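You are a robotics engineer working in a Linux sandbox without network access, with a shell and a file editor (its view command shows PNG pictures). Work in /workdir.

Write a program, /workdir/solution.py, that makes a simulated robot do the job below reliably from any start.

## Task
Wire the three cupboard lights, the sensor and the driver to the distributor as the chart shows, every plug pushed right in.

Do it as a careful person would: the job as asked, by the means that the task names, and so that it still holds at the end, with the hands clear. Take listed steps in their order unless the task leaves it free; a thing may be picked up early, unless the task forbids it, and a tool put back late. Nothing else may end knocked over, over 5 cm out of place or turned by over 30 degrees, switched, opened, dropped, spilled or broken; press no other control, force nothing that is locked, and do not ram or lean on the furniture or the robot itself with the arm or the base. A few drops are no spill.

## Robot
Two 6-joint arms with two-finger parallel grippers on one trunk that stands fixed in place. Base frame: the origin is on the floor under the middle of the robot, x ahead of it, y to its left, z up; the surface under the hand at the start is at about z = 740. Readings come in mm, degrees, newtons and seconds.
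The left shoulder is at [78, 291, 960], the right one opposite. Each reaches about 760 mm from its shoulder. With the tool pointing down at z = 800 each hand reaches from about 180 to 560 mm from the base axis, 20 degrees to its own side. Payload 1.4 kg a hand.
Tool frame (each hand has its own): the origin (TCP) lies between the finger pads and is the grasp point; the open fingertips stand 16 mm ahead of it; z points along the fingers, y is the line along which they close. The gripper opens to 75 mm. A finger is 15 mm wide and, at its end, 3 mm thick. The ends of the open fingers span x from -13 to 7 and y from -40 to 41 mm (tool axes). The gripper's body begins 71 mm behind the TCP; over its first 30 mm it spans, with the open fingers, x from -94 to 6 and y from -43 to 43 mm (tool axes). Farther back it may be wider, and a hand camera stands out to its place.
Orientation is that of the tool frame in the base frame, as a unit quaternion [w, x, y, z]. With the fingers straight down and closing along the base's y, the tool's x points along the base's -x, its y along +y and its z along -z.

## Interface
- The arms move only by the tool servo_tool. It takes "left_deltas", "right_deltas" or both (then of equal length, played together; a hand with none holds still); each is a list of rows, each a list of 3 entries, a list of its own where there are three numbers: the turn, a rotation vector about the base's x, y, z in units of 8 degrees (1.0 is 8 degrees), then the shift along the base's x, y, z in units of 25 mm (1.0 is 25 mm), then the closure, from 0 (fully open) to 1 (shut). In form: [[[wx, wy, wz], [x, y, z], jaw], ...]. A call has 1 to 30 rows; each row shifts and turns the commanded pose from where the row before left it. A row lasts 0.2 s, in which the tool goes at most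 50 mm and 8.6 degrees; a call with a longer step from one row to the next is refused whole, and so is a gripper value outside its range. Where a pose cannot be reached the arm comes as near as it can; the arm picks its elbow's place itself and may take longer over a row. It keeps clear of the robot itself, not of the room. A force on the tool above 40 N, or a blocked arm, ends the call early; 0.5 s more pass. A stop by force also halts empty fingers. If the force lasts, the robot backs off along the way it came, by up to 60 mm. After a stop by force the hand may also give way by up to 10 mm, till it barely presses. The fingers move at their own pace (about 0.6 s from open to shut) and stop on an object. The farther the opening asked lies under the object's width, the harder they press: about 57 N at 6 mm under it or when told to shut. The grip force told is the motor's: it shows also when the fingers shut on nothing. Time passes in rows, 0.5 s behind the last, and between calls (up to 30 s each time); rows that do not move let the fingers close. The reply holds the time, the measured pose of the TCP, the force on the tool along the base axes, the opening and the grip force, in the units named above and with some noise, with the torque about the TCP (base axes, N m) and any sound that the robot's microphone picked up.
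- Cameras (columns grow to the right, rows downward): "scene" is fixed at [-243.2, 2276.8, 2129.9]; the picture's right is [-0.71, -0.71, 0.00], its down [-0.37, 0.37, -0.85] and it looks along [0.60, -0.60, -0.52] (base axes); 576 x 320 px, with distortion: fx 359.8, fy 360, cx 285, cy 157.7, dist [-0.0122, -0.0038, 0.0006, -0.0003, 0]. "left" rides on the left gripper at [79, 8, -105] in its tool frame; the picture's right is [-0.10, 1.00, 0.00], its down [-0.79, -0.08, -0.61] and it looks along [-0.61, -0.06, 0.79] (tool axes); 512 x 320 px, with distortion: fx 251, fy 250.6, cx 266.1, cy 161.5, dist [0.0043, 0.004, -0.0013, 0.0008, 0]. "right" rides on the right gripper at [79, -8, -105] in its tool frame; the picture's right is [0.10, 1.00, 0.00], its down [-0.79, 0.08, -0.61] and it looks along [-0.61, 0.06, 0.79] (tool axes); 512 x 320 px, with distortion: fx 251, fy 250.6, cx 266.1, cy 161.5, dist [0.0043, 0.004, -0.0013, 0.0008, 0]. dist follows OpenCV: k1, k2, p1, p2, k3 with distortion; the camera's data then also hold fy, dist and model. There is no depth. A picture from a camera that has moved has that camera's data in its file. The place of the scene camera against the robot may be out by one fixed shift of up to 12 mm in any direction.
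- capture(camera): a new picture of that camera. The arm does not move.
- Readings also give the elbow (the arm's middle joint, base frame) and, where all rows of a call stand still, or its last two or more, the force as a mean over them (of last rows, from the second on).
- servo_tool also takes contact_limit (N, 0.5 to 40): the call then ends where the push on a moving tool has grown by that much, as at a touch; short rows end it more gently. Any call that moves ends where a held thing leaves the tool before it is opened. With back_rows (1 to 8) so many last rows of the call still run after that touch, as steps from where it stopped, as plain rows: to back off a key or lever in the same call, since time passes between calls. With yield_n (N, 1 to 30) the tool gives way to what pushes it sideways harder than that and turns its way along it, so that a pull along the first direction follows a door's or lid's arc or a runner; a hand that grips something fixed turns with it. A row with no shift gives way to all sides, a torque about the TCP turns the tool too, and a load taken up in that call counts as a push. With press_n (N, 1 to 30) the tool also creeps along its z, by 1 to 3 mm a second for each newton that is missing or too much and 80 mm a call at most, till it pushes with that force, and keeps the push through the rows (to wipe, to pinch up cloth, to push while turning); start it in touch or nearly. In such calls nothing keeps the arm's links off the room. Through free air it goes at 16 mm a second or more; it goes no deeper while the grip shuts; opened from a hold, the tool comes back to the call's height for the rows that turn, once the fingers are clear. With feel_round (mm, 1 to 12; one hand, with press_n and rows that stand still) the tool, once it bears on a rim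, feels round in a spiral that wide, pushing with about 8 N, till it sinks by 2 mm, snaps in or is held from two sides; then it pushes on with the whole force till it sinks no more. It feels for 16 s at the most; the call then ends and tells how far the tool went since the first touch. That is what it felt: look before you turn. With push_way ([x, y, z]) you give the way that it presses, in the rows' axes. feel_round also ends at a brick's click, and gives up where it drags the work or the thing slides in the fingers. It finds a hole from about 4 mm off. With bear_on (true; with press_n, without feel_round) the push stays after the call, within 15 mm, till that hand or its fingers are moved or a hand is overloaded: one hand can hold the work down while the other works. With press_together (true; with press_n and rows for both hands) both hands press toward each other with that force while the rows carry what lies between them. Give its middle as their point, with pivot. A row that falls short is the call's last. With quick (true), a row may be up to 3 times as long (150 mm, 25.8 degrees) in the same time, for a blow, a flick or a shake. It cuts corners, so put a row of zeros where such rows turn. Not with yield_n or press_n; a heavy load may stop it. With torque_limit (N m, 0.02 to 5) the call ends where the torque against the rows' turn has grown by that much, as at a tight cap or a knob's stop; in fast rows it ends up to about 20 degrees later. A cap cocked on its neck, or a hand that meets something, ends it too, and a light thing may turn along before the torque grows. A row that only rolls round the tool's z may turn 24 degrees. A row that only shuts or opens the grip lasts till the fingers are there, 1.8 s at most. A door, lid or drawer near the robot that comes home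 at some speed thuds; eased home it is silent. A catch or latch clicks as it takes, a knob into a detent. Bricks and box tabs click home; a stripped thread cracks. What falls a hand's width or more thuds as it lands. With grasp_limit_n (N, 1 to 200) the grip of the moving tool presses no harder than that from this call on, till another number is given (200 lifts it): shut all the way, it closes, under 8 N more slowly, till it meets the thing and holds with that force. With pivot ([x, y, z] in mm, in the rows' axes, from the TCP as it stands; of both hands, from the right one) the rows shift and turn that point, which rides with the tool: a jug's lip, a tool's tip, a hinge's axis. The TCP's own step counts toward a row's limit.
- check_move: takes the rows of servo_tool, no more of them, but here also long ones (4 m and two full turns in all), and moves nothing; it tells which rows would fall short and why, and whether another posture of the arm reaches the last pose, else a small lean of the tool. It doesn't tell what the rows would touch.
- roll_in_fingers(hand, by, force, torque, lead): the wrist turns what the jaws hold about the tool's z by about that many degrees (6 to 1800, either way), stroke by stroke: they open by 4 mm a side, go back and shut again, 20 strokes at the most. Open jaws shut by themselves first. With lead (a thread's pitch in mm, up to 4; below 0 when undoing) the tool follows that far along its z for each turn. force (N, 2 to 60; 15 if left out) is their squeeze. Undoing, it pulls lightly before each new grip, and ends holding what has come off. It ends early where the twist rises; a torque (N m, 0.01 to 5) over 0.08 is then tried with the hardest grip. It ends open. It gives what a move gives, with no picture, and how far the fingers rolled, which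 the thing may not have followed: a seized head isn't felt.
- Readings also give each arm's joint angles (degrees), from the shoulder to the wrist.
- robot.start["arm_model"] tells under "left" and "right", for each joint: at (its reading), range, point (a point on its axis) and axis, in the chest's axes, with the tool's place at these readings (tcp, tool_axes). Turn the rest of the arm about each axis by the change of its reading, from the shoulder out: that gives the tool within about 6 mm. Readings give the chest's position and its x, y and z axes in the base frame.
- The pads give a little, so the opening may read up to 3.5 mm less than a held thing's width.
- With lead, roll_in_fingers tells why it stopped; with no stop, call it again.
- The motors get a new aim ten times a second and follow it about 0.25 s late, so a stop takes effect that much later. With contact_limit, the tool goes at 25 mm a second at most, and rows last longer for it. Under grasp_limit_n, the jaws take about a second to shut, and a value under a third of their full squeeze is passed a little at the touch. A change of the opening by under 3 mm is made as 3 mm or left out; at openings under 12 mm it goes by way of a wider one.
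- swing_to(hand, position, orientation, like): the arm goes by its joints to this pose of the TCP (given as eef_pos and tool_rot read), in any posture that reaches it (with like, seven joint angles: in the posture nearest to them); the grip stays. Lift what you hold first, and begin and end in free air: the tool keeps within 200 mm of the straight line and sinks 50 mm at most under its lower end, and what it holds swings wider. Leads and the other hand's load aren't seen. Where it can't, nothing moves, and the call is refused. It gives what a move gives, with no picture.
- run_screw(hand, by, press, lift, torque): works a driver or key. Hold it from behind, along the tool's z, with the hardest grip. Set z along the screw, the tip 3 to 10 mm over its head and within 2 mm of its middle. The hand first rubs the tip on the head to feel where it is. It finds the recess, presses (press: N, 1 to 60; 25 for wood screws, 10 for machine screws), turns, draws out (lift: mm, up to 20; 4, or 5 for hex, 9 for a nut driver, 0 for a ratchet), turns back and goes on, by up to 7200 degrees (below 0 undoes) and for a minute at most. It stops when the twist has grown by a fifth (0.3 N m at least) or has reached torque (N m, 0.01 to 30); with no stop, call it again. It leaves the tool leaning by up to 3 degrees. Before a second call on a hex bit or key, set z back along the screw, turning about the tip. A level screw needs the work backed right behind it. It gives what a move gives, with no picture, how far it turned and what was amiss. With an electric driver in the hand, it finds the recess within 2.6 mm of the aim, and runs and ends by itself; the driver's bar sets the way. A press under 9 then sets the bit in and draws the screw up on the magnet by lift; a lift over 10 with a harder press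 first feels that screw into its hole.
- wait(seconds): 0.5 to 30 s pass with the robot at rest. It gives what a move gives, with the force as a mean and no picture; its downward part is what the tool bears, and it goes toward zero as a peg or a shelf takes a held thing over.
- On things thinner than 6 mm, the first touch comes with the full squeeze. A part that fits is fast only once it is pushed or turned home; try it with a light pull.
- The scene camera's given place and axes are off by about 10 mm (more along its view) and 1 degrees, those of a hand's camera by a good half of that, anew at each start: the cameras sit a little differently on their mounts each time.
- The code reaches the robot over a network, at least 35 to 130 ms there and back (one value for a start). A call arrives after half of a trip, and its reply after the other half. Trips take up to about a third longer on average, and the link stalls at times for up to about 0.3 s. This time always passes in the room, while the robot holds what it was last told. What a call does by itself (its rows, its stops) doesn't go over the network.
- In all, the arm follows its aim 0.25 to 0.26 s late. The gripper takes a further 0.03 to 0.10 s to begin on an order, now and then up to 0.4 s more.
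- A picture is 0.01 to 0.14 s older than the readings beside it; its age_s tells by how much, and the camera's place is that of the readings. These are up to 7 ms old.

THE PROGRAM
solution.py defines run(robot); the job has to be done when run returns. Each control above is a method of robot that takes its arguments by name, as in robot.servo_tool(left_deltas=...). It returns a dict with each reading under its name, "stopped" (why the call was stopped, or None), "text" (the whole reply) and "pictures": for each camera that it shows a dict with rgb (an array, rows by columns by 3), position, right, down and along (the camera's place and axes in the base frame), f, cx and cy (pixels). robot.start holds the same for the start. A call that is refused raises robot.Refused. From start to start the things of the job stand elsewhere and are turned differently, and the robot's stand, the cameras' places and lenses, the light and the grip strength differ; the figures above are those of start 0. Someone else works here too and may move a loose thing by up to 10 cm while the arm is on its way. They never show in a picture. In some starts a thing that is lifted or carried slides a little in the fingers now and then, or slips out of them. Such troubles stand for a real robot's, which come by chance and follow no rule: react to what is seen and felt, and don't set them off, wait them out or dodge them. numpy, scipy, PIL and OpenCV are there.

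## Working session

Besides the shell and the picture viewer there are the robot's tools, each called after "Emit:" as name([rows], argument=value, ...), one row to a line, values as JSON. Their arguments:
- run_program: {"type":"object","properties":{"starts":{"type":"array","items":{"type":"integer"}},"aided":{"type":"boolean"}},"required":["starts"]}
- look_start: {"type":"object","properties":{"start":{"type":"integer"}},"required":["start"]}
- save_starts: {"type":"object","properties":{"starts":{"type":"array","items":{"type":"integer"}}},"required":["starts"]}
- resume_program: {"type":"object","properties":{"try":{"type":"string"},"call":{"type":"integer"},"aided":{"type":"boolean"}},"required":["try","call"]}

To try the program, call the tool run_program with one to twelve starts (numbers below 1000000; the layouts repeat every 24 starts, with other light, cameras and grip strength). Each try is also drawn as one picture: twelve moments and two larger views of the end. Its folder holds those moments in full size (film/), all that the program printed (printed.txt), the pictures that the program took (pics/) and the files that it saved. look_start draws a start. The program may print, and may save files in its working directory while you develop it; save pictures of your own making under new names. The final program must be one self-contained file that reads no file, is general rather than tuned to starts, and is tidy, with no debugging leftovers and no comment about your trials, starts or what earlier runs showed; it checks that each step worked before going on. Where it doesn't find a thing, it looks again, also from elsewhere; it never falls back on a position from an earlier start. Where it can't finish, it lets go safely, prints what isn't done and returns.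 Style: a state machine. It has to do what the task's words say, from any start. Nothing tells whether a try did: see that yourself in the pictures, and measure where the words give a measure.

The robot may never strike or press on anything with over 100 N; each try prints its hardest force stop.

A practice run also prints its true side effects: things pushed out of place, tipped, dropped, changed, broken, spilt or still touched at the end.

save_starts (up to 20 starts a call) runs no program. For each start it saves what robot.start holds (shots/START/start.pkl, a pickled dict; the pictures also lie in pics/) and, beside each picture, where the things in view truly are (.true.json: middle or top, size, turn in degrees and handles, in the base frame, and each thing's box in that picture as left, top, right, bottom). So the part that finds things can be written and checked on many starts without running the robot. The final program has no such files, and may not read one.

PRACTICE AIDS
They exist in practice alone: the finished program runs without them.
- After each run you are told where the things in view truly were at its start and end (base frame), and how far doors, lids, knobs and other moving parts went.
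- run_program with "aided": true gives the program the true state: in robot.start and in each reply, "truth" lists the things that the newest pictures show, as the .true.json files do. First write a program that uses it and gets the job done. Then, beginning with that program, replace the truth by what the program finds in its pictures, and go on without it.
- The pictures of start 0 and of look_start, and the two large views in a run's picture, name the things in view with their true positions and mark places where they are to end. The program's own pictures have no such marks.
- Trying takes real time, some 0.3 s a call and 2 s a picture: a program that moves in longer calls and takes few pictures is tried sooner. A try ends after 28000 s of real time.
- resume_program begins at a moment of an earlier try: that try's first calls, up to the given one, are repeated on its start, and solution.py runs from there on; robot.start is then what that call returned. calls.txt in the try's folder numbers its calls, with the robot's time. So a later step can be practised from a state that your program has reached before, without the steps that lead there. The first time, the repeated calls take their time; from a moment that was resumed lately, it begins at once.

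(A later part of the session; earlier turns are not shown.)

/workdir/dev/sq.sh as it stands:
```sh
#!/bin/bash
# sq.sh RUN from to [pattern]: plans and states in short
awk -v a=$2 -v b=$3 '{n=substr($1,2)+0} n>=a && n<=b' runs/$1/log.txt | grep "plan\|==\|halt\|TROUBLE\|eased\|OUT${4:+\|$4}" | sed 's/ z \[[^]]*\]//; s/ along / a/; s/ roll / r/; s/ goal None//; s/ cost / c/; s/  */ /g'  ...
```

Emit:
run_program(starts=[216,218,220,221,224,225,227,229,232,236,237,239])

```text
start 216: the program ran to its end; ended at 1124 s after 664 calls; force stops 0; side effects: none; picture: runs/033_start216/film.png
truly, at the start (base frame, mm): white lead middle [280.0, 91.0, 742.0]; white plug middle [305.0, 326.0, 746.0], turned -90.0 degrees; white plug middle [257.0, -144.0, 746.0], turned 74.0 degrees; white lead middle [370.0, 23.0, 742.0]; white plug middle [360.0, 259.0, 746.0], turned -43.0 degrees; white plug middle [378.0, -213.0, 746.0], turned 49.0 degrees; white lead middle [387.0, 132.0, 742.0]; white plug middle [361.0, 367.0, 746.0], turned -106.0 degrees; white plug middle [412.0, -103.0, 746.0], turned 77.0 degrees; black lead middle [470.0, 166.0, 743.0]; black plug middle [469.0, 319.0, 746.0], turned -112.0 degrees; black plug middle [469.0, 12.0, 746.0], turned 101.0 degrees; red lead middle [401.0, -192.0, 747.0]; red plug middle [294.0, -222.0, 746.0], turned -170.0 degrees
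truly, at the end (base frame, mm): white lead middle [348.0, -106.0, 753.0]; white plug middle [468.0, -20.0, 771.0], turned -176.0 degrees; white plug middle [468.0, -195.0, 771.0], turned -148.0 degrees; white lead middle [372.0, 167.0, 752.0]; white plug middle [468.0, 12.0, 771.0], turned -36.0 degrees; white lead middle [409.0, 150.0, 752.0]; white plug middle [468.0, 76.0, 771.0], turned 152.0 degrees; black lead middle [387.0, 146.0, 757.0]; black plug middle [470.0, 167.0, 771.0], turned -62.0 degrees; black plug middle [470.0, 108.0, 771.0], turned 78.0 degrees; red lead middle [406.0, -96.0, 758.0]; red plug middle [468.0, -52.0, 772.0], turned 177.0 degrees; blue rag middle [38.0, -629.0, 843.0], its own corners [[142.0, -509.0, 843.0], [-75.0, -523.0, 844.0], [-63.0, -742.0, 843.0], [155.0, -729.0, 844.0]], 100% lying open
Done: all nine plugs are in.

start 218: the program ran to its end; ended at 1221 s after 742 calls; force stops 1, the hardest at 47 N; side effects: none; picture: runs/033_start218/film.png
truly, at the start (base frame, mm): white lead middle [349.0, 94.0, 742.0]; white plug middle [393.0, 324.0, 746.0], turned -95.0 degrees; white plug middle [307.0, -138.0, 746.0], turned 74.0 degrees; white lead middle [364.0, 30.0, 743.0]; white plug middle [342.0, 264.0, 746.0], turned -79.0 degrees; white plug middle [360.0, -204.0, 746.0], turned 56.0 degrees; white lead middle [416.0, 101.0, 742.0]; white plug middle [458.0, 333.0, 746.0], turned -138.0 degrees; white plug middle [373.0, -132.0, 746.0], turned 86.0 degrees; black lead middle [441.0, 27.0, 744.0]; black plug middle [390.0, 170.0, 747.0], turned -65.0 degrees; black plug middle [471.0, -124.0, 746.0], turned -180.0 degrees; red lead middle [434.0, -286.0, 747.0]; red plug middle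 [350.0, -299.0, 746.0], turned 65.0 degrees; manifold leaflet middle [709.0, -260.0, 873.0], turned 90.0 degrees
truly, at the end (base frame, mm): white lead middle [394.0, 84.0, 762.0]; white plug middle [467.0, -89.0, 771.0], turned 71.0 degrees; white lead middle [441.0, -159.0, 754.0]; white plug middle [467.0, -120.0, 771.0], turned 91.0 degrees; white plug middle [468.0, -295.0, 771.0], turned 33.0 degrees; white lead middle [395.0, 49.0, 764.0]; white plug middle [468.0, 141.0, 771.0], turned 130.0 degrees; white plug middle [468.0, -24.0, 771.0], turned 16.0 degrees; black lead middle [439.0, 45.0, 754.0]; black plug middle [470.0, 67.0, 771.0], turned 128.0 degrees; black plug middle [470.0, 8.0, 771.0], turned 18.0 degrees; red lead middle [405.0, -182.0, 758.0]; red plug middle [468.0, -152.0, 771.0], turned 177.0 degrees; blue rag middle [38.0, -729.0, 843.0], its own corners [[142.0, -609.0, 843.0], [-75.0, -623.0, 844.0], [-63.0, -842.0, 843.0], [155.0, -829.0, 844.0]], 100% lying open
Could not find the loose plugs: the left arm was stopped: stopped in row 10 (left hand): the force on the tool passed its limit at 47 N (the readings are from after the stop); the commanded pose is now the measured one.
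Done: all nine plugs are in.

start 220: the program ran to its end; ended at 1388 s after 816 calls; force stops 0; side effects: none; picture: runs/033_start220/film.png
truly, at the start (base frame, mm): white lead middle [325.0, 50.0, 742.0]; white plug middle [318.0, 287.0, 746.0], turned -82.0 degrees; white plug middle [333.0, -186.0, 746.0], turned 81.0 degrees; white lead middle [455.0, 22.0, 742.0]; white plug middle [399.0, 251.0, 746.0], turned -91.0 degrees; white plug middle [507.0, -207.0, 746.0], turned 92.0 degrees; white lead middle [488.0, -18.0, 743.0]; white plug middle [511.0, 217.0, 746.0], turned -141.0 degrees; white plug middle [446.0, -249.0, 746.0], turned 157.0 degrees; black lead middle [484.0, -7.0, 744.0]; black plug middle [460.0, 141.0, 746.0], turned 20.0 degrees; black plug middle [453.0, -154.0, 746.0], turned 56.0 degrees; red lead middle [465.0, -236.0, 747.0]; red plug middle [367.0, -247.0, 746.0], turned 75.0 degrees
truly, at the end (base frame, mm): white lead middle [398.0, -158.0, 752.0]; white plug middle [518.0, -70.0, 771.0], turned 32.0 degrees; white plug middle [518.0, -245.0, 771.0], turned 132.0 degrees; white lead middle [432.0, 116.0, 751.0]; white plug middle [518.0, 275.0, 772.0], turned -166.0 degrees; white plug middle [518.0, -38.0, 771.0], turned 91.0 degrees; white lead middle [465.0, 85.0, 759.0]; white plug middle [518.0, 191.0, 771.0], turned -87.0 degrees; white plug middle [518.0, 26.0, 771.0], turned -108.0 degrees; black lead middle [436.0, 93.0, 759.0]; black plug middle [520.0, 117.0, 771.0], turned -90.0 degrees; black plug middle [520.0, 58.0, 771.0], turned 90.0 degrees; red lead middle [456.0, -131.0, 755.0]; red plug middle [517.0, -102.0, 772.0], turned -177.0 degrees; blue rag middle [88.0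, -679.0, 843.0], its own corners [[192.0, -559.0, 843.0], [-25.0, -573.0, 844.0], [-13.0, -792.0, 843.0], [205.0, -779.0, 844.0]], 100% lying open
Could not pick up the plug: something lies under the fingers.
Could not pick up the plug: something lies under the fingers.
Could not pick up the plug: something lies under the fingers.
Done: all nine plugs are in.

start 221: the program ran to its end; ended at 1099 s after 689 calls; force stops 0; side effects: none; picture: runs/033_start221/film.png
truly, at the start (base frame, mm): white lead middle [291.0, 101.0, 742.0]; white plug middle [311.0, 336.0, 746.0], turned -89.0 degrees; white plug middle [273.0, -135.0, 746.0], turned 75.0 degrees; white lead middle [394.0, 172.0, 742.0]; white plug middle [449.0, 402.0, 746.0], turned -106.0 degrees; white plug middle [338.0, -58.0, 746.0], turned 60.0 degrees; white lead middle [401.0, 44.0, 743.0]; white plug middle [391.0, 279.0, 746.0], turned -111.0 degrees; white plug middle [398.0, -192.0, 746.0], turned 66.0 degrees; black lead middle [445.0, 134.0, 743.0]; black plug middle [442.0, 288.0, 746.0], turned -112.0 degrees; black plug middle [446.0, -19.0, 746.0], turned 100.0 degrees; red lead middle [422.0, -201.0, 747.0]; red plug middle [330.0, -245.0, 746.0], turned 33.0 degrees; blue rag middle [38.0, -629.0, 843.0], its own corners [[142.0, -509.0, 843.0], [-75.0, -523.0, 844.0], [-63.0, -742.0, 843.0], [155.0, -729.0, 844.0]], 100% lying open
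truly, at the end (base frame, mm): white lead middle [349.0, -111.0, 753.0]; white plug middle [468.0, -20.0, 771.0], turned -6.0 degrees; white plug middle [468.0, -195.0, 771.0], turned -158.0 degrees; white lead middle [410.0, 171.0, 750.0]; white plug middle [468.0, 12.0, 771.0], turned 33.0 degrees; white lead middle [427.0, 124.0, 751.0]; white plug middle [468.0, 76.0, 771.0], turned -127.0 degrees; black lead middle [390.0, 141.0, 757.0]; black plug middle [470.0, 167.0, 771.0], turned 175.0 degrees; black plug middle [470.0, 108.0, 771.0], turned 58.0 degrees; red lead middle [405.0, -90.0, 759.0]; red plug middle [467.0, -52.0, 771.0], turned -4.0 degrees; blue rag middle [38.0, -629.0, 843.0], its own corners [[142.0, -509.0, 843.0], [-75.0, -523.0, 844.0], [-63.0, -742.0, 843.0], [155.0, -729.0, 844.0]], 100% lying open
Could not pick up the plug: something lies under the fingers.
Done: all nine plugs are in.

start 224: the program ran to its end; ended at 1111 s after 697 calls; force stops 0; side effects: none; picture: runs/033_start224/film.png
truly, at the start (base frame, mm): white lead middle [289.0, 161.0, 742.0]; white plug middle [265.0, 396.0, 746.0], turned -78.0 degrees; white plug middle [315.0, -74.0, 746.0], turned 86.0 degrees; white lead middle [424.0, 43.0, 742.0]; white plug middle [472.0, 272.0, 746.0], turned -86.0 degrees; white plug middle [383.0, -189.0, 746.0], turned 61.0 degrees; white lead middle [350.0, 140.0, 742.0]; white plug middle [311.0, 373.0, 746.0], turned -102.0 degrees; white plug middle [389.0, -93.0, 746.0], turned 81.0 degrees; black lead middle [441.0, 185.0, 744.0]; black plug middle [418.0, 336.0, 746.0], turned -7.0 degrees; black plug middle [465.0, 33.0, 746.0], turned 45.0 degrees; red lead middle [412.0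, -188.0, 747.0]; red plug middle [315.0, -198.0, 746.0], turned 51.0 degrees
truly, at the end (base frame, mm): white lead middle [348.0, -105.0, 753.0]; white plug middle [468.0, -20.0, 771.0], turned 98.0 degrees; white plug middle [468.0, -195.0, 771.0], turned 9.0 degrees; white lead middle [403.0, 120.0, 754.0]; white plug middle [468.0, 241.0, 771.0], turned -90.0 degrees; white plug middle [468.0, 76.0, 771.0], turned 130.0 degrees; white lead middle [386.0, 167.0, 751.0]; white plug middle [468.0, 325.0, 771.0], turned 1.0 degrees; white plug middle [468.0, 12.0, 771.0], turned 127.0 degrees; black lead middle [387.0, 142.0, 757.0]; black plug middle [470.0, 167.0, 771.0], turned 123.0 degrees; black plug middle [470.0, 108.0, 771.0], turned 28.0 degrees; red lead middle [405.0, -86.0, 759.0]; red plug middle [468.0, -52.0, 772.0], turned 179.0 degrees; blue rag middle [38.0, -629.0, 843.0], its own corners [[143.0, -509.0, 843.0], [-75.0, -523.0, 844.0], [-62.0, -742.0, 843.0], [155.0, -729.0, 844.0]], 100% lying open
Could not see how the plug sits in the fingers: it hangs askew in the fingers.
Could not let go and get clear: a lead holds the left hand back.
Done: all nine plugs are in.

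start 225: the program ran to its end; ended at 1026 s after 642 calls; force stops 0; side effects: none; picture: runs/033_start225/film.png
truly, at the start (base frame, mm): white lead middle [303.0, 129.0, 743.0]; white plug middle [294.0, 365.0, 746.0], turned -39.0 degrees; white plug middle [335.0, -104.0, 747.0], turned 103.0 degrees; white lead middle [413.0, 152.0, 742.0]; white plug middle [470.0, 381.0, 746.0], turned -117.0 degrees; white plug middle [358.0, -77.0, 746.0], turned 53.0 degrees; white lead middle [322.0, -29.0, 742.0]; white plug middle [372.0, 202.0, 746.0], turned 166.0 degrees; white plug middle [272.0, -260.0, 746.0], turned -126.0 degrees; black lead middle [451.0, 92.0, 743.0]; black plug middle [448.0, 246.0, 746.0], turned -126.0 degrees; black plug middle [454.0, -62.0, 746.0], turned 104.0 degrees; red lead middle [421.0, -237.0, 747.0]; red plug middle [333.0, -242.0, 746.0], turned 52.0 degrees; wiring chart middle [711.0, 233.0, 872.0], turned -89.0 degrees
truly, at the end (base frame, mm): white lead middle [373.0, 111.0, 754.0]; white plug middle [468.0, 275.0, 771.0], turned -85.0 degrees; white plug middle [468.0, -38.0, 771.0], turned -13.0 degrees; white lead middle [374.0, 149.0, 751.0]; white plug middle [467.0, 191.0, 771.0], turned 43.0 degrees; white plug middle [468.0, 25.0, 771.0], turned 130.0 degrees; white lead middle [369.0, -122.0, 753.0]; white plug middle [468.0, -70.0, 771.0], turned 173.0 degrees; white plug middle [468.0, -245.0, 771.0], turned -161.0 degrees; black lead middle [391.0, 86.0, 755.0]; black plug middle [470.0, 117.0, 771.0], turned -54.0 degrees; black plug middle [470.0, 58.0, 771.0], turned -124.0 degrees; red lead middle [405.0, -137.0, 754.0]; red plug middle [468.0, -102.0, 772.0],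 turned -178.0 degrees; blue rag middle [38.0, -679.0, 843.0], its own corners [[142.0, -559.0, 843.0], [-75.0, -573.0, 844.0], [-63.0, -792.0, 843.0], [155.0, -779.0, 844.0]], 100% lying open
Done: all nine plugs are in.

start 227: the program ran to its end; ended at 1450 s after 784 calls; force stops 0; side effects: none; picture: runs/033_start227/film.png
truly, at the start (base frame, mm): white lead middle [486.0, -97.0, 742.0]; white plug middle [302.0, -246.0, 746.0], turned 28.0 degrees; white lead middle [571.0, -217.0, 742.0]; white plug middle [407.0, -388.0, 746.0], turned 26.0 degrees; white lead middle [495.0, -194.0, 742.0]; white plug middle [658.0, -23.0, 746.0], turned -153.0 degrees; white plug middle [332.0, -365.0, 746.0], turned 31.0 degrees; black lead middle [559.0, -173.0, 743.0]; black plug middle [668.0, -66.0, 746.0], turned -158.0 degrees; black plug middle [447.0, -278.0, 746.0], turned 55.0 degrees; red lead middle [310.0, -446.0, 747.0]; red plug middle [226.0, -413.0, 746.0], turned 6.0 degrees; manifold leaflet middle [530.0, -615.0, 873.0], turned 45.0 degrees
truly, at the end (base frame, mm): white lead middle [309.0, -325.0, 753.0]; white plug middle [458.0, -345.0, 771.0], turned 139.0 degrees; white plug middle [335.0, -469.0, 771.0], turned -92.0 degrees; white lead middle [527.0, -216.0, 757.0]; white plug middle [642.0, -161.0, 771.0], turned -133.0 degrees; white plug middle [526.0, -277.0, 771.0], turned -103.0 degrees; white lead middle [524.0, -146.0, 752.0]; white plug middle [702.0, -101.0, 771.0], turned 46.0 degrees; white plug middle [481.0, -322.0, 771.0], turned -59.0 degrees; black lead middle [520.0, -175.0, 755.0]; black plug middle [592.0, -214.0, 771.0], turned 143.0 degrees; black plug middle [550.0, -256.0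, 771.0], turned -106.0 degrees; red lead middle [370.0, -345.0, 760.0]; red plug middle [436.0, -368.0, 772.0], turned 138.0 degrees; manifold leaflet middle [530.0, -615.0, 873.0], turned 45.0 degrees
Could not look closely at the plug: the red plug is not where it was.
Could not pick up the plug: the fingers did not close on the plug alone.
Could not pick up the plug: the fingers did not close on the plug alone.
Done: all nine plugs are in.

start 229: the program ran to its end; ended at 1187 s after 739 calls; force stops 0; side effects: none; picture: runs/033_start229/film.png
truly, at the start (base frame, mm): white lead middle [280.0, 129.0, 742.0]; white plug middle [286.0, 365.0, 746.0], turned -85.0 degrees; white plug middle [276.0, -107.0, 746.0], turned 78.0 degrees; white lead middle [396.0, 188.0, 742.0]; white plug middle [455.0, 417.0, 746.0], turned -125.0 degrees; white plug middle [339.0, -41.0, 746.0], turned 48.0 degrees; white lead middle [464.0, 39.0, 742.0]; white plug middle [467.0, 276.0, 746.0], turned -109.0 degrees; white plug middle [457.0, -197.0, 746.0], turned 70.0 degrees; black lead middle [448.0, 130.0, 743.0]; black plug middle [445.0, 283.0, 746.0], turned -114.0 degrees; black plug middle [454.0, -23.0, 746.0], turned 108.0 degrees; red lead middle [418.0, -200.0, 747.0]; red plug middle [324.0, -241.0, 746.0], turned 15.0 degrees
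truly, at the end (base frame, mm): white lead middle [348.0, -106.0, 753.0]; white plug middle [468.0, -20.0, 771.0], turned 135.0 degrees; white plug middle [468.0, -195.0, 771.0], turned 94.0 degrees; white lead middle [383.0, 183.0, 752.0]; white plug middle [468.0, 12.0, 771.0], turned 109.0 degrees; white lead middle [432.0, 133.0, 751.0]; white plug middle [468.0, 76.0, 771.0], turned 100.0 degrees; black lead middle [386.0, 140.0, 757.0]; black plug middle [470.0, 167.0, 771.0], turned 153.0 degrees; black plug middle [470.0, 108.0, 771.0], turned 86.0 degrees; red lead middle [406.0, -97.0, 758.0]; red plug middle [468.0, -52.0, 771.0], turned 169.0 degrees; blue rag middle [38.0, -629.0, 843.0], its own corners [[143.0, -509.0, 843.0], [-75.0, -523.0, 844.0], [-62.0, -742.0, 843.0], [155.0, -729.0, 844.0]], 100% lying open
Could not bring the plug out by its cable: the fingers did not close on the cable.
Could not bring the plug out by its cable: the fingers did not close on the cable.
Could not choose the next plug: no hand can take the white plug.
Done: all nine plugs are in.

start 232: the program ran to its end; ended at 1280 s after 767 calls; force stops 0; side effects: none; picture: runs/033_start232/film.png
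truly, at the start (base frame, mm): white lead middle [282.0, 125.0, 742.0]; white plug middle [270.0, 360.0, 746.0], turned -81.0 degrees; white plug middle [296.0, -111.0, 746.0], turned 83.0 degrees; white lead middle [472.0, 194.0, 742.0]; white plug middle [476.0, 431.0, 746.0], turned -100.0 degrees; white plug middle [468.0, -42.0, 746.0], turned 65.0 degrees; white lead middle [419.0, 74.0, 742.0]; white plug middle [373.0, 303.0, 746.0], turned -84.0 degrees; white plug middle [466.0, -156.0, 746.0], turned 79.0 degrees; black lead middle [395.0, 162.0, 744.0]; black plug middle [412.0, 314.0, 746.0], turned -48.0 degrees; black plug middle [376.0, 10.0, 746.0], turned 45.0 degrees; red lead middle [431.0, -188.0, 747.0]; red plug middle [348.0, -200.0, 746.0], turned 67.0 degrees
truly, at the end (base frame, mm): white lead middle [371.0, 167.0, 755.0]; white plug middle [468.0, 12.0, 771.0], turned 66.0 degrees; white lead middle [354.0, 181.0, 751.0]; white plug middle [468.0, 76.0, 771.0], turned 11.0 degrees; white lead middle [433.0, -86.0, 759.0]; white plug middle [467.0, -195.0, 771.0], turned -24.0 degrees; white plug middle [468.0, -19.0, 771.0], turned 145.0 degrees; black lead middle [390.0, 137.0, 756.0]; black plug middle [470.0, 167.0, 771.0], turned 104.0 degrees; black plug middle [470.0, 108.0, 771.0], turned 103.0 degrees; red lead middle [415.0, -105.0, 754.0]; red plug middle [468.0, -52.0, 771.0], turned -118.0 degrees; blue rag middle [38.0, -629.0, 843.0], its own corners [[142.0, -509.0, 843.0], [-75.0, -523.0, 844.0], [-63.0, -742.0, 843.0], [155.0, -729.0, 844.0]], 100% lying open
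Could not bring the plug out by its cable: the fingers did not close on the cable.
Could not bring the plug out by its cable: the fingers did not close on the cable.
Could not bring the plug out by its cable: the fingers did not close on the cable.
Done: all nine plugs are in.

start 236: the program ran to its end; ended at 1384 s after 874 calls; force stops 0; side effects: none; picture: runs/033_start236/film.png
truly, at the start (base frame, mm): white lead middle [331.0, 200.0, 742.0]; white plug middle [335.0, 436.0, 746.0], turned -76.0 degrees; white plug middle [332.0, -36.0, 746.0], turned 78.0 degrees; white lead middle [400.0, 100.0, 743.0]; white plug middle [349.0, 328.0, 746.0], turned -65.0 degrees; white plug middle [468.0, -125.0, 746.0], turned 47.0 degrees; white lead middle [440.0, 130.0, 742.0]; white plug middle [466.0, 363.0, 746.0], turned -109.0 degrees; white plug middle [406.0, -101.0, 746.0], turned 57.0 degrees; black lead middle [465.0, 117.0, 743.0]; black plug middle [467.0, 271.0, 746.0], turned -113.0 degrees; black plug middle [460.0, -36.0, 746.0], turned 98.0 degrees; red lead middle [414.0, -187.0, 747.0]; red plug middle [319.0, -194.0, 746.0], turned 66.0 degrees; blue rag middle [38.0, -629.0, 843.0], its own corners [[143.0, -509.0, 843.0], [-75.0, -523.0, 844.0], [-62.0, -742.0, 843.0], [155.0, -729.0, 844.0]], 100% lying open; wiring chart middle [740.0, 315.0, 872.0], turned -94.0 degrees
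truly, at the end (base frame, mm): white lead middle [373.0, 169.0, 751.0]; white plug middle [468.0, 12.0, 771.0], turned 55.0 degrees; white lead middle [401.0, -71.0, 768.0]; white plug middle [468.0, -194.0, 771.0], turned 88.0 degrees; white plug middle [468.0, -20.0, 771.0], turned -90.0 degrees; white lead middle [391.0, 93.0, 757.0]; white plug middle [468.0, 76.0, 771.0], turned 70.0 degrees; black lead middle [392.0, 148.0, 756.0]; black plug middle [470.0, 167.0, 771.0], turned -180.0 degrees; black plug middle [470.0, 108.0, 771.0], turned 59.0 degrees; red lead middle [405.0, -85.0, 757.0]; red plug middle [468.0, -52.0, 771.0], turned 177.0 degrees; blue rag middle [38.0, -629.0, 843.0], its own corners [[143.0, -509.0, 843.0], [-75.0, -523.0, 844.0], [-62.0, -742.0, 843.0], [155.0, -729.0, 844.0]], 100% lying open
Could not bring the plug out by its cable: the fingers did not close on the cable.
Could not pick up the plug: something lies under the fingers.
Could not plug it in: the plug does not go home.
Could not pick up the plug: something lies under the fingers.
Could not pick up the plug: the fingers did not close on the plug alone.
Done: all nine plugs are in.

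start 237: the program ran to its end; ended at 1344 s after 796 calls; force stops 0; side effects: none; picture: runs/033_start237/film.png
truly, at the start (base frame, mm): white lead middle [279.0, 136.0, 742.0]; white plug middle [301.0, 371.0, 746.0], turned -89.0 degrees; white plug middle [258.0, -99.0, 746.0], turned 74.0 degrees; white lead middle [319.0, 99.0, 742.0]; white plug middle [334.0, 335.0, 746.0], turned -102.0 degrees; white plug middle [305.0, -136.0, 746.0], turned 67.0 degrees; white lead middle [380.0, 45.0, 742.0]; white plug middle [381.0, 281.0, 746.0], turned -111.0 degrees; white plug middle [378.0, -192.0, 746.0], turned 72.0 degrees; black lead middle [442.0, 25.0, 743.0]; black plug middle [414.0, 176.0, 746.0], turned -102.0 degrees; black plug middle [467.0, -126.0, 746.0], turned 111.0 degrees; red lead middle [429.0, -204.0, 747.0]; red plug middle [344.0, -252.0, 746.0], turned 27.0 degrees
truly, at the end (base frame, mm): white lead middle [349.0, -113.0, 753.0]; white plug middle [468.0, -20.0, 771.0], turned -61.0 degrees; white plug middle [468.0, -195.0, 771.0], turned -165.0 degrees; white lead middle [386.0, 175.0, 751.0]; white plug middle [468.0, 12.0, 771.0], turned 138.0 degrees; white lead middle [348.0, 164.0, 753.0]; white plug middle [467.0, 76.0, 771.0], turned 168.0 degrees; black lead middle [389.0, 147.0, 757.0]; black plug middle [470.0, 167.0, 771.0], turned -172.0 degrees; black plug middle [470.0, 108.0, 771.0], turned -42.0 degrees; red lead middle [404.0, -88.0, 759.0]; red plug middle [468.0, -52.0, 771.0], turned -156.0 degrees; blue rag middle [38.0, -629.0, 843.0], its own corners [[142.0, -509.0, 843.0], [-75.0, -523.0, 844.0], [-63.0, -742.0, 843.0], [155.0, -729.0, 844.0]], 100% lying open
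Could not bring the plug out by its cable: the fingers did not close on the cable.
Could not pick up the plug: something lies under the fingers.
Could not pick up the plug: something lies under the fingers.
Done: all nine plugs are in.

start 239: the program ran to its end; ended at 1285 s after 786 calls; force stops 0; side effects: none; picture: runs/033_start239/film.png
truly, at the start (base frame, mm): white lead middle [311.0, 148.0, 742.0]; white plug middle [314.0, 384.0, 746.0], turned -85.0 degrees; white plug middle [310.0, -88.0, 746.0], turned 79.0 degrees; white lead middle [449.0, 140.0, 742.0]; white plug middle [432.0, 376.0, 746.0], turned -95.0 degrees; white plug middle [466.0, -96.0, 746.0], turned 70.0 degrees; white lead middle [421.0, 58.0, 742.0]; white plug middle [389.0, 292.0, 746.0], turned -104.0 degrees; white plug middle [452.0, -176.0, 746.0], turned 89.0 degrees; black lead middle [430.0, 98.0, 744.0]; black plug middle [429.0, 251.0, 746.0], turned 176.0 degrees; black plug middle [403.0, -52.0, 746.0], turned 83.0 degrees; red lead middle [399.0, -190.0, 747.0]; red plug middle [290.0, -220.0, 746.0], turned 119.0 degrees; manifold leaflet middle [709.0, -160.0, 873.0], turned 90.0 degrees
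truly, at the end (base frame, mm): white lead middle [348.0, -106.0, 753.0]; white plug middle [468.0, -20.0, 771.0], turned 145.0 degrees; white plug middle [468.0, -195.0, 771.0], turned 13.0 degrees; white lead middle [376.0, 177.0, 753.0]; white plug middle [468.0, 12.0, 771.0], turned 42.0 degrees; white lead middle [389.0, 163.0, 751.0]; white plug middle [468.0, 76.0, 771.0], turned 48.0 degrees; black lead middle [389.0, 148.0, 760.0]; black plug middle [470.0, 167.0, 771.0], turned 145.0 degrees; black plug middle [470.0, 108.0, 771.0], turned 97.0 degrees; red lead middle [405.0, -92.0, 758.0]; red plug middle [468.0, -52.0, 772.0], turned 178.0 degrees; blue rag middle [38.0, -629.0, 843.0], its own corners [[143.0, -509.0, 843.0], [-75.0, -523.0, 844.0], [-62.0, -742.0, 843.0], [155.0, -729.0, 844.0]], 100% lying open
Could not bring the plug out by its cable: the fingers did not close on the cable.
Could not see how the plug sits in the fingers: it hangs askew in the fingers.
Done: all nine plugs are in.
```

```bash
cd /workdir; for f in runs/03[123]_start*/log.txt; do awk -v f=$(basename $(dirname $f)) '/== /{s=$4} /plan /{p=$0} s=="TUG" && /shut/{sub(/.*plan /,"",p); gsub(/z \[[^]]*\]/,"",p); gsub(/  */," ",p); l=$0; gsub(/  */," ",l); print f, substr(p,1,90), "|", l}' $f; done | cut -c1-230; dev/sq.sh 033_start218 80 800 | grep -B4 -A2 "TROUBLE" | cut -c1-200
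```

```text
031_start146 black [-6. 78.] 90 to 139.0 right cost 6.0 TUG along -65 roll 0.0 goal ([-68.0, 112.0], 90 | [752 1408s] shut [-0.58 -1.69 0.11] [ 0.22 -0.28 0.07] 1.7 [-1.7 -2. 1.9]
031_start146 black [-27. 218.] 62 to 139.0 left cost 6.0 rev TUG along -45 roll 0.0 goal ([-61.0, 157.0 | [779 1454s] shut [ 0.42 -0.84 0.61] [-0.37 0.09 0.5 ] 1.3 [-0.5 0.5 1.2]
032_start203 white [-141. 383.] 36 to -48.0 right cost 8.2 TUG along -82 roll 0.0 goal ([-158.0, 315.0] | [275 488s] shut [-1.67 -0.28 0.15] [-0.21 0.56 0.06] 0.0 [ 1.1 -0.2 1.8]
032_start203 white [-141. 382.] 42 to -48.0 right cost 9.3 TUG along -59 roll 0.0 goal ([-158.0, 314.0] | [312 549s] shut [ 1.07 -2.62 -0.18] [ 0.03 -0.38 -0.47] 0.4 [ 0.7 -0.3 1.8]
032_start203 black [-56. 351.] 5 to 139.0 right cost 7.2 TUG along -126 roll 0.0 goal ([-74.0, 283.0],  | [467 838s] shut [-0.87 -1.77 0.15] [-0.29 0.33 0.05] 1.6 [-1.1 -1. 0.1]
032_start209 black [-51. 64.] 18 to 80.0 left cost 6.0 TUG along -104 roll 0.0 goal ([-112.0, 99.0], 18 | [511 897s] shut [-1.61 0.62 -0.39] [ 0.2 0.12 -0.22] 2.5 [-0.3 0.7 2.4]
032_start209 black [-71. 55.] 8 to 80.0 left cost 6.3 TUG along -80 roll 0.0 goal ([-132.0, 90.0], 8) | [538 944s] shut [-0.71 0.55 -0.61] [ 0.08 -0.05 -0.02] 2.5 [-0.3 0.2 2.4]
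033_start220 white [ -25. -185.] -86 to -16.0 right cost 6.1 rev TUG along -89 roll 0.0 goal ([-96.0, - | [183 313s] shut [-0.3 1.27 1.71] [ 0.01 -0.57 0.87] 0.3 [-2.9 -0.3 3.2]
033_start220 red [ -78. -120.] 53 to -80.0 right cost 6.0 TUG along -57 roll 0.0 goal ([-148.0, -120.0] | [737 1253s] shut [ 0.92 -5.79 3.09] [-0.31 -1.84 0.44] 0.8 [4.4 1.6 5.4]
033_start227 black [-56. 343.] 9 to 139.0 right cost 6.4 TUG along -116 roll 0.0 goal ([-90.0, 207.0],  | [410 779s] shut [-0.23 -1.24 -0.76] [ 0.15 -0.11 0.1 ] 2.2 [-1.9 -1.1 2.8]
033_start229 white [ -27. -226.] -93 to 48.0 right cost 8.4 rev TUG along -136 roll 0.0 goal ([-98.0, - | [129 195s] shut [-0.55 1.21 0.46] [ 0.4 -0.23 0.14] 0.0 [-1.1 -1.5 2.6]
033_start229 white [ -26. -225.] -100 to 48.0 left cost 7.7 TUG along -184 roll 0.0 goal ([-97.0, -105. | [155 235s] shut [-0.04 0.93 0.95] [-0.38 -0.08 0.33] 0.0 [-2.1 0.9 2.8]
033_start229 white [ -25. -223.] -94 to 48.0 left cost 8.7 TUG along -160 roll 0.0 goal ([-96.0, -102.0 | [180 275s] shut [-1.13 -0. 0.95] [-0.13 0.02 0.15] 0.7 [0.4 0.1 1.6]
033_start232 white [ -20. -184.] -59 to -16.0 left cost 6.0 TUG along -88 roll 0.0 goal ([-89.0, -62.0] | [217 351s] shut [ 2.74 1. -0.1 ] [-0.26 -0.2 -0.04] 0.0 [ 0.2 -0.8 1.4]
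033_start232 white [ -21. -184.] -60 to -16.0 right cost 6.2 rev TUG along -112 roll 0.0 goal ([-90.0,  | [242 392s] shut [0.79 1.35 0.8 ] [ 0.3 -0.35 -0.11] 0.0 [ 1.2 -0.2 2.2]
033_start232 white [ -24. -179.] -47 to -16.0 right cost 6.4 rev TUG along -133 roll 0.0 goal ([-93.0,  | [268 436s] shut [-0.22 0.06 0.07] [-0.32 0.19 -0.32] 0.0 [ 0.1 -1.3 0.9]
033_start236 white [ -14. -153.] -75 to -16.0 left cost 5.8 TUG along -65 roll 0.0 goal ([-83.0, -32.0] | [177 282s] shut [-0.05 2.08 0.79] [-0.36 0.05 0.25] 0.0 [ 0.9 -0.3 2.3]
033_start237 black [ -17. -151.] -86 to 80.0 left cost 6.6 TUG along -55 roll 0.0 goal ([-88.0, -30.0], | [92 140s] shut [0.09 0.29 0.29] [ 0.12 0.2 -0.19] 0.0 [-1.5 2.1 0.8]
033_start237 black [ -16. -150.] -86 to 80.0 right cost 6.7 rev TUG along -83 roll 0.0 goal ([-87.0, -3 | [117 182s] shut [-0.47 1.6 0.71] [ 0.33 -0.08 -0.18] 0.3 [1.1 0.6 2.8]
033_start239 white [ -16. -124.] -86 to 48.0 left cost 6.6 TUG along -160 roll 0.0 goal ([-86.0, -3.0], | [164 261s] shut [ 1.02 -0.91 1.2 ] [ 1.59 -0.49 -0.02] 0.0 [-1.4 1.4 3.1]
033_start239 white [ -16. -124.] -84 to 48.0 right cost 6.8 rev TUG along -41 roll 0.0 goal ([-86.0, -3 | [193 304s] shut [-0.1 2.14 0.54] [ 0.62 -0.56 -0.1 ] 0.5 [-3.2 -3.1 5.7]
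033_start239 white [ -30. -205.] -83 to 48.0 left cost 6.8 TUG along -113 roll 0.0 goal ([-30.0, -65.0] | [221 353s] shut [-0.34 1.04 0.85] [ 1.05 -0.71 0.38] 1.0 [-2.2 1.3 1.2]
[559 928s] plan black [-83. 24.] -59 to 80.0 left c0.3 PICK a-3 r0 > INSPECT
[562 936s] plan black [-83. 24.] -57 to 80.0 left c0.3 PICK a-3 r0 > PICK > GAUGE > INSERT
[585 971s] eased [ 10.72 6.34 -12.78] [ 1.4 -2.3 -1. ] 11.9  > GAUGE > INSERT
[607 1007s] eased [-2.85 -0.06 -3.76] [-4.5 2.6 -0.2] 12.2 snap > SCAN
[610 1012s] TROUBLE SCAN the left arm was stopped: stopped in row 10 (left hand): the force on the tool passed its limit at 47 N (the readings are fro > RECOVER > SCAN > CHOOSE
[628 1033s] plan black [-32. 250.] 44 to 139.0 left c0.2 PICK a-3 r0 > INSPECT
[631 1040s] plan black [-31. 249.] 44 to 139.0 left c0.7 PICK a-3 r0 > PICK > GAUGE > INSERT
```

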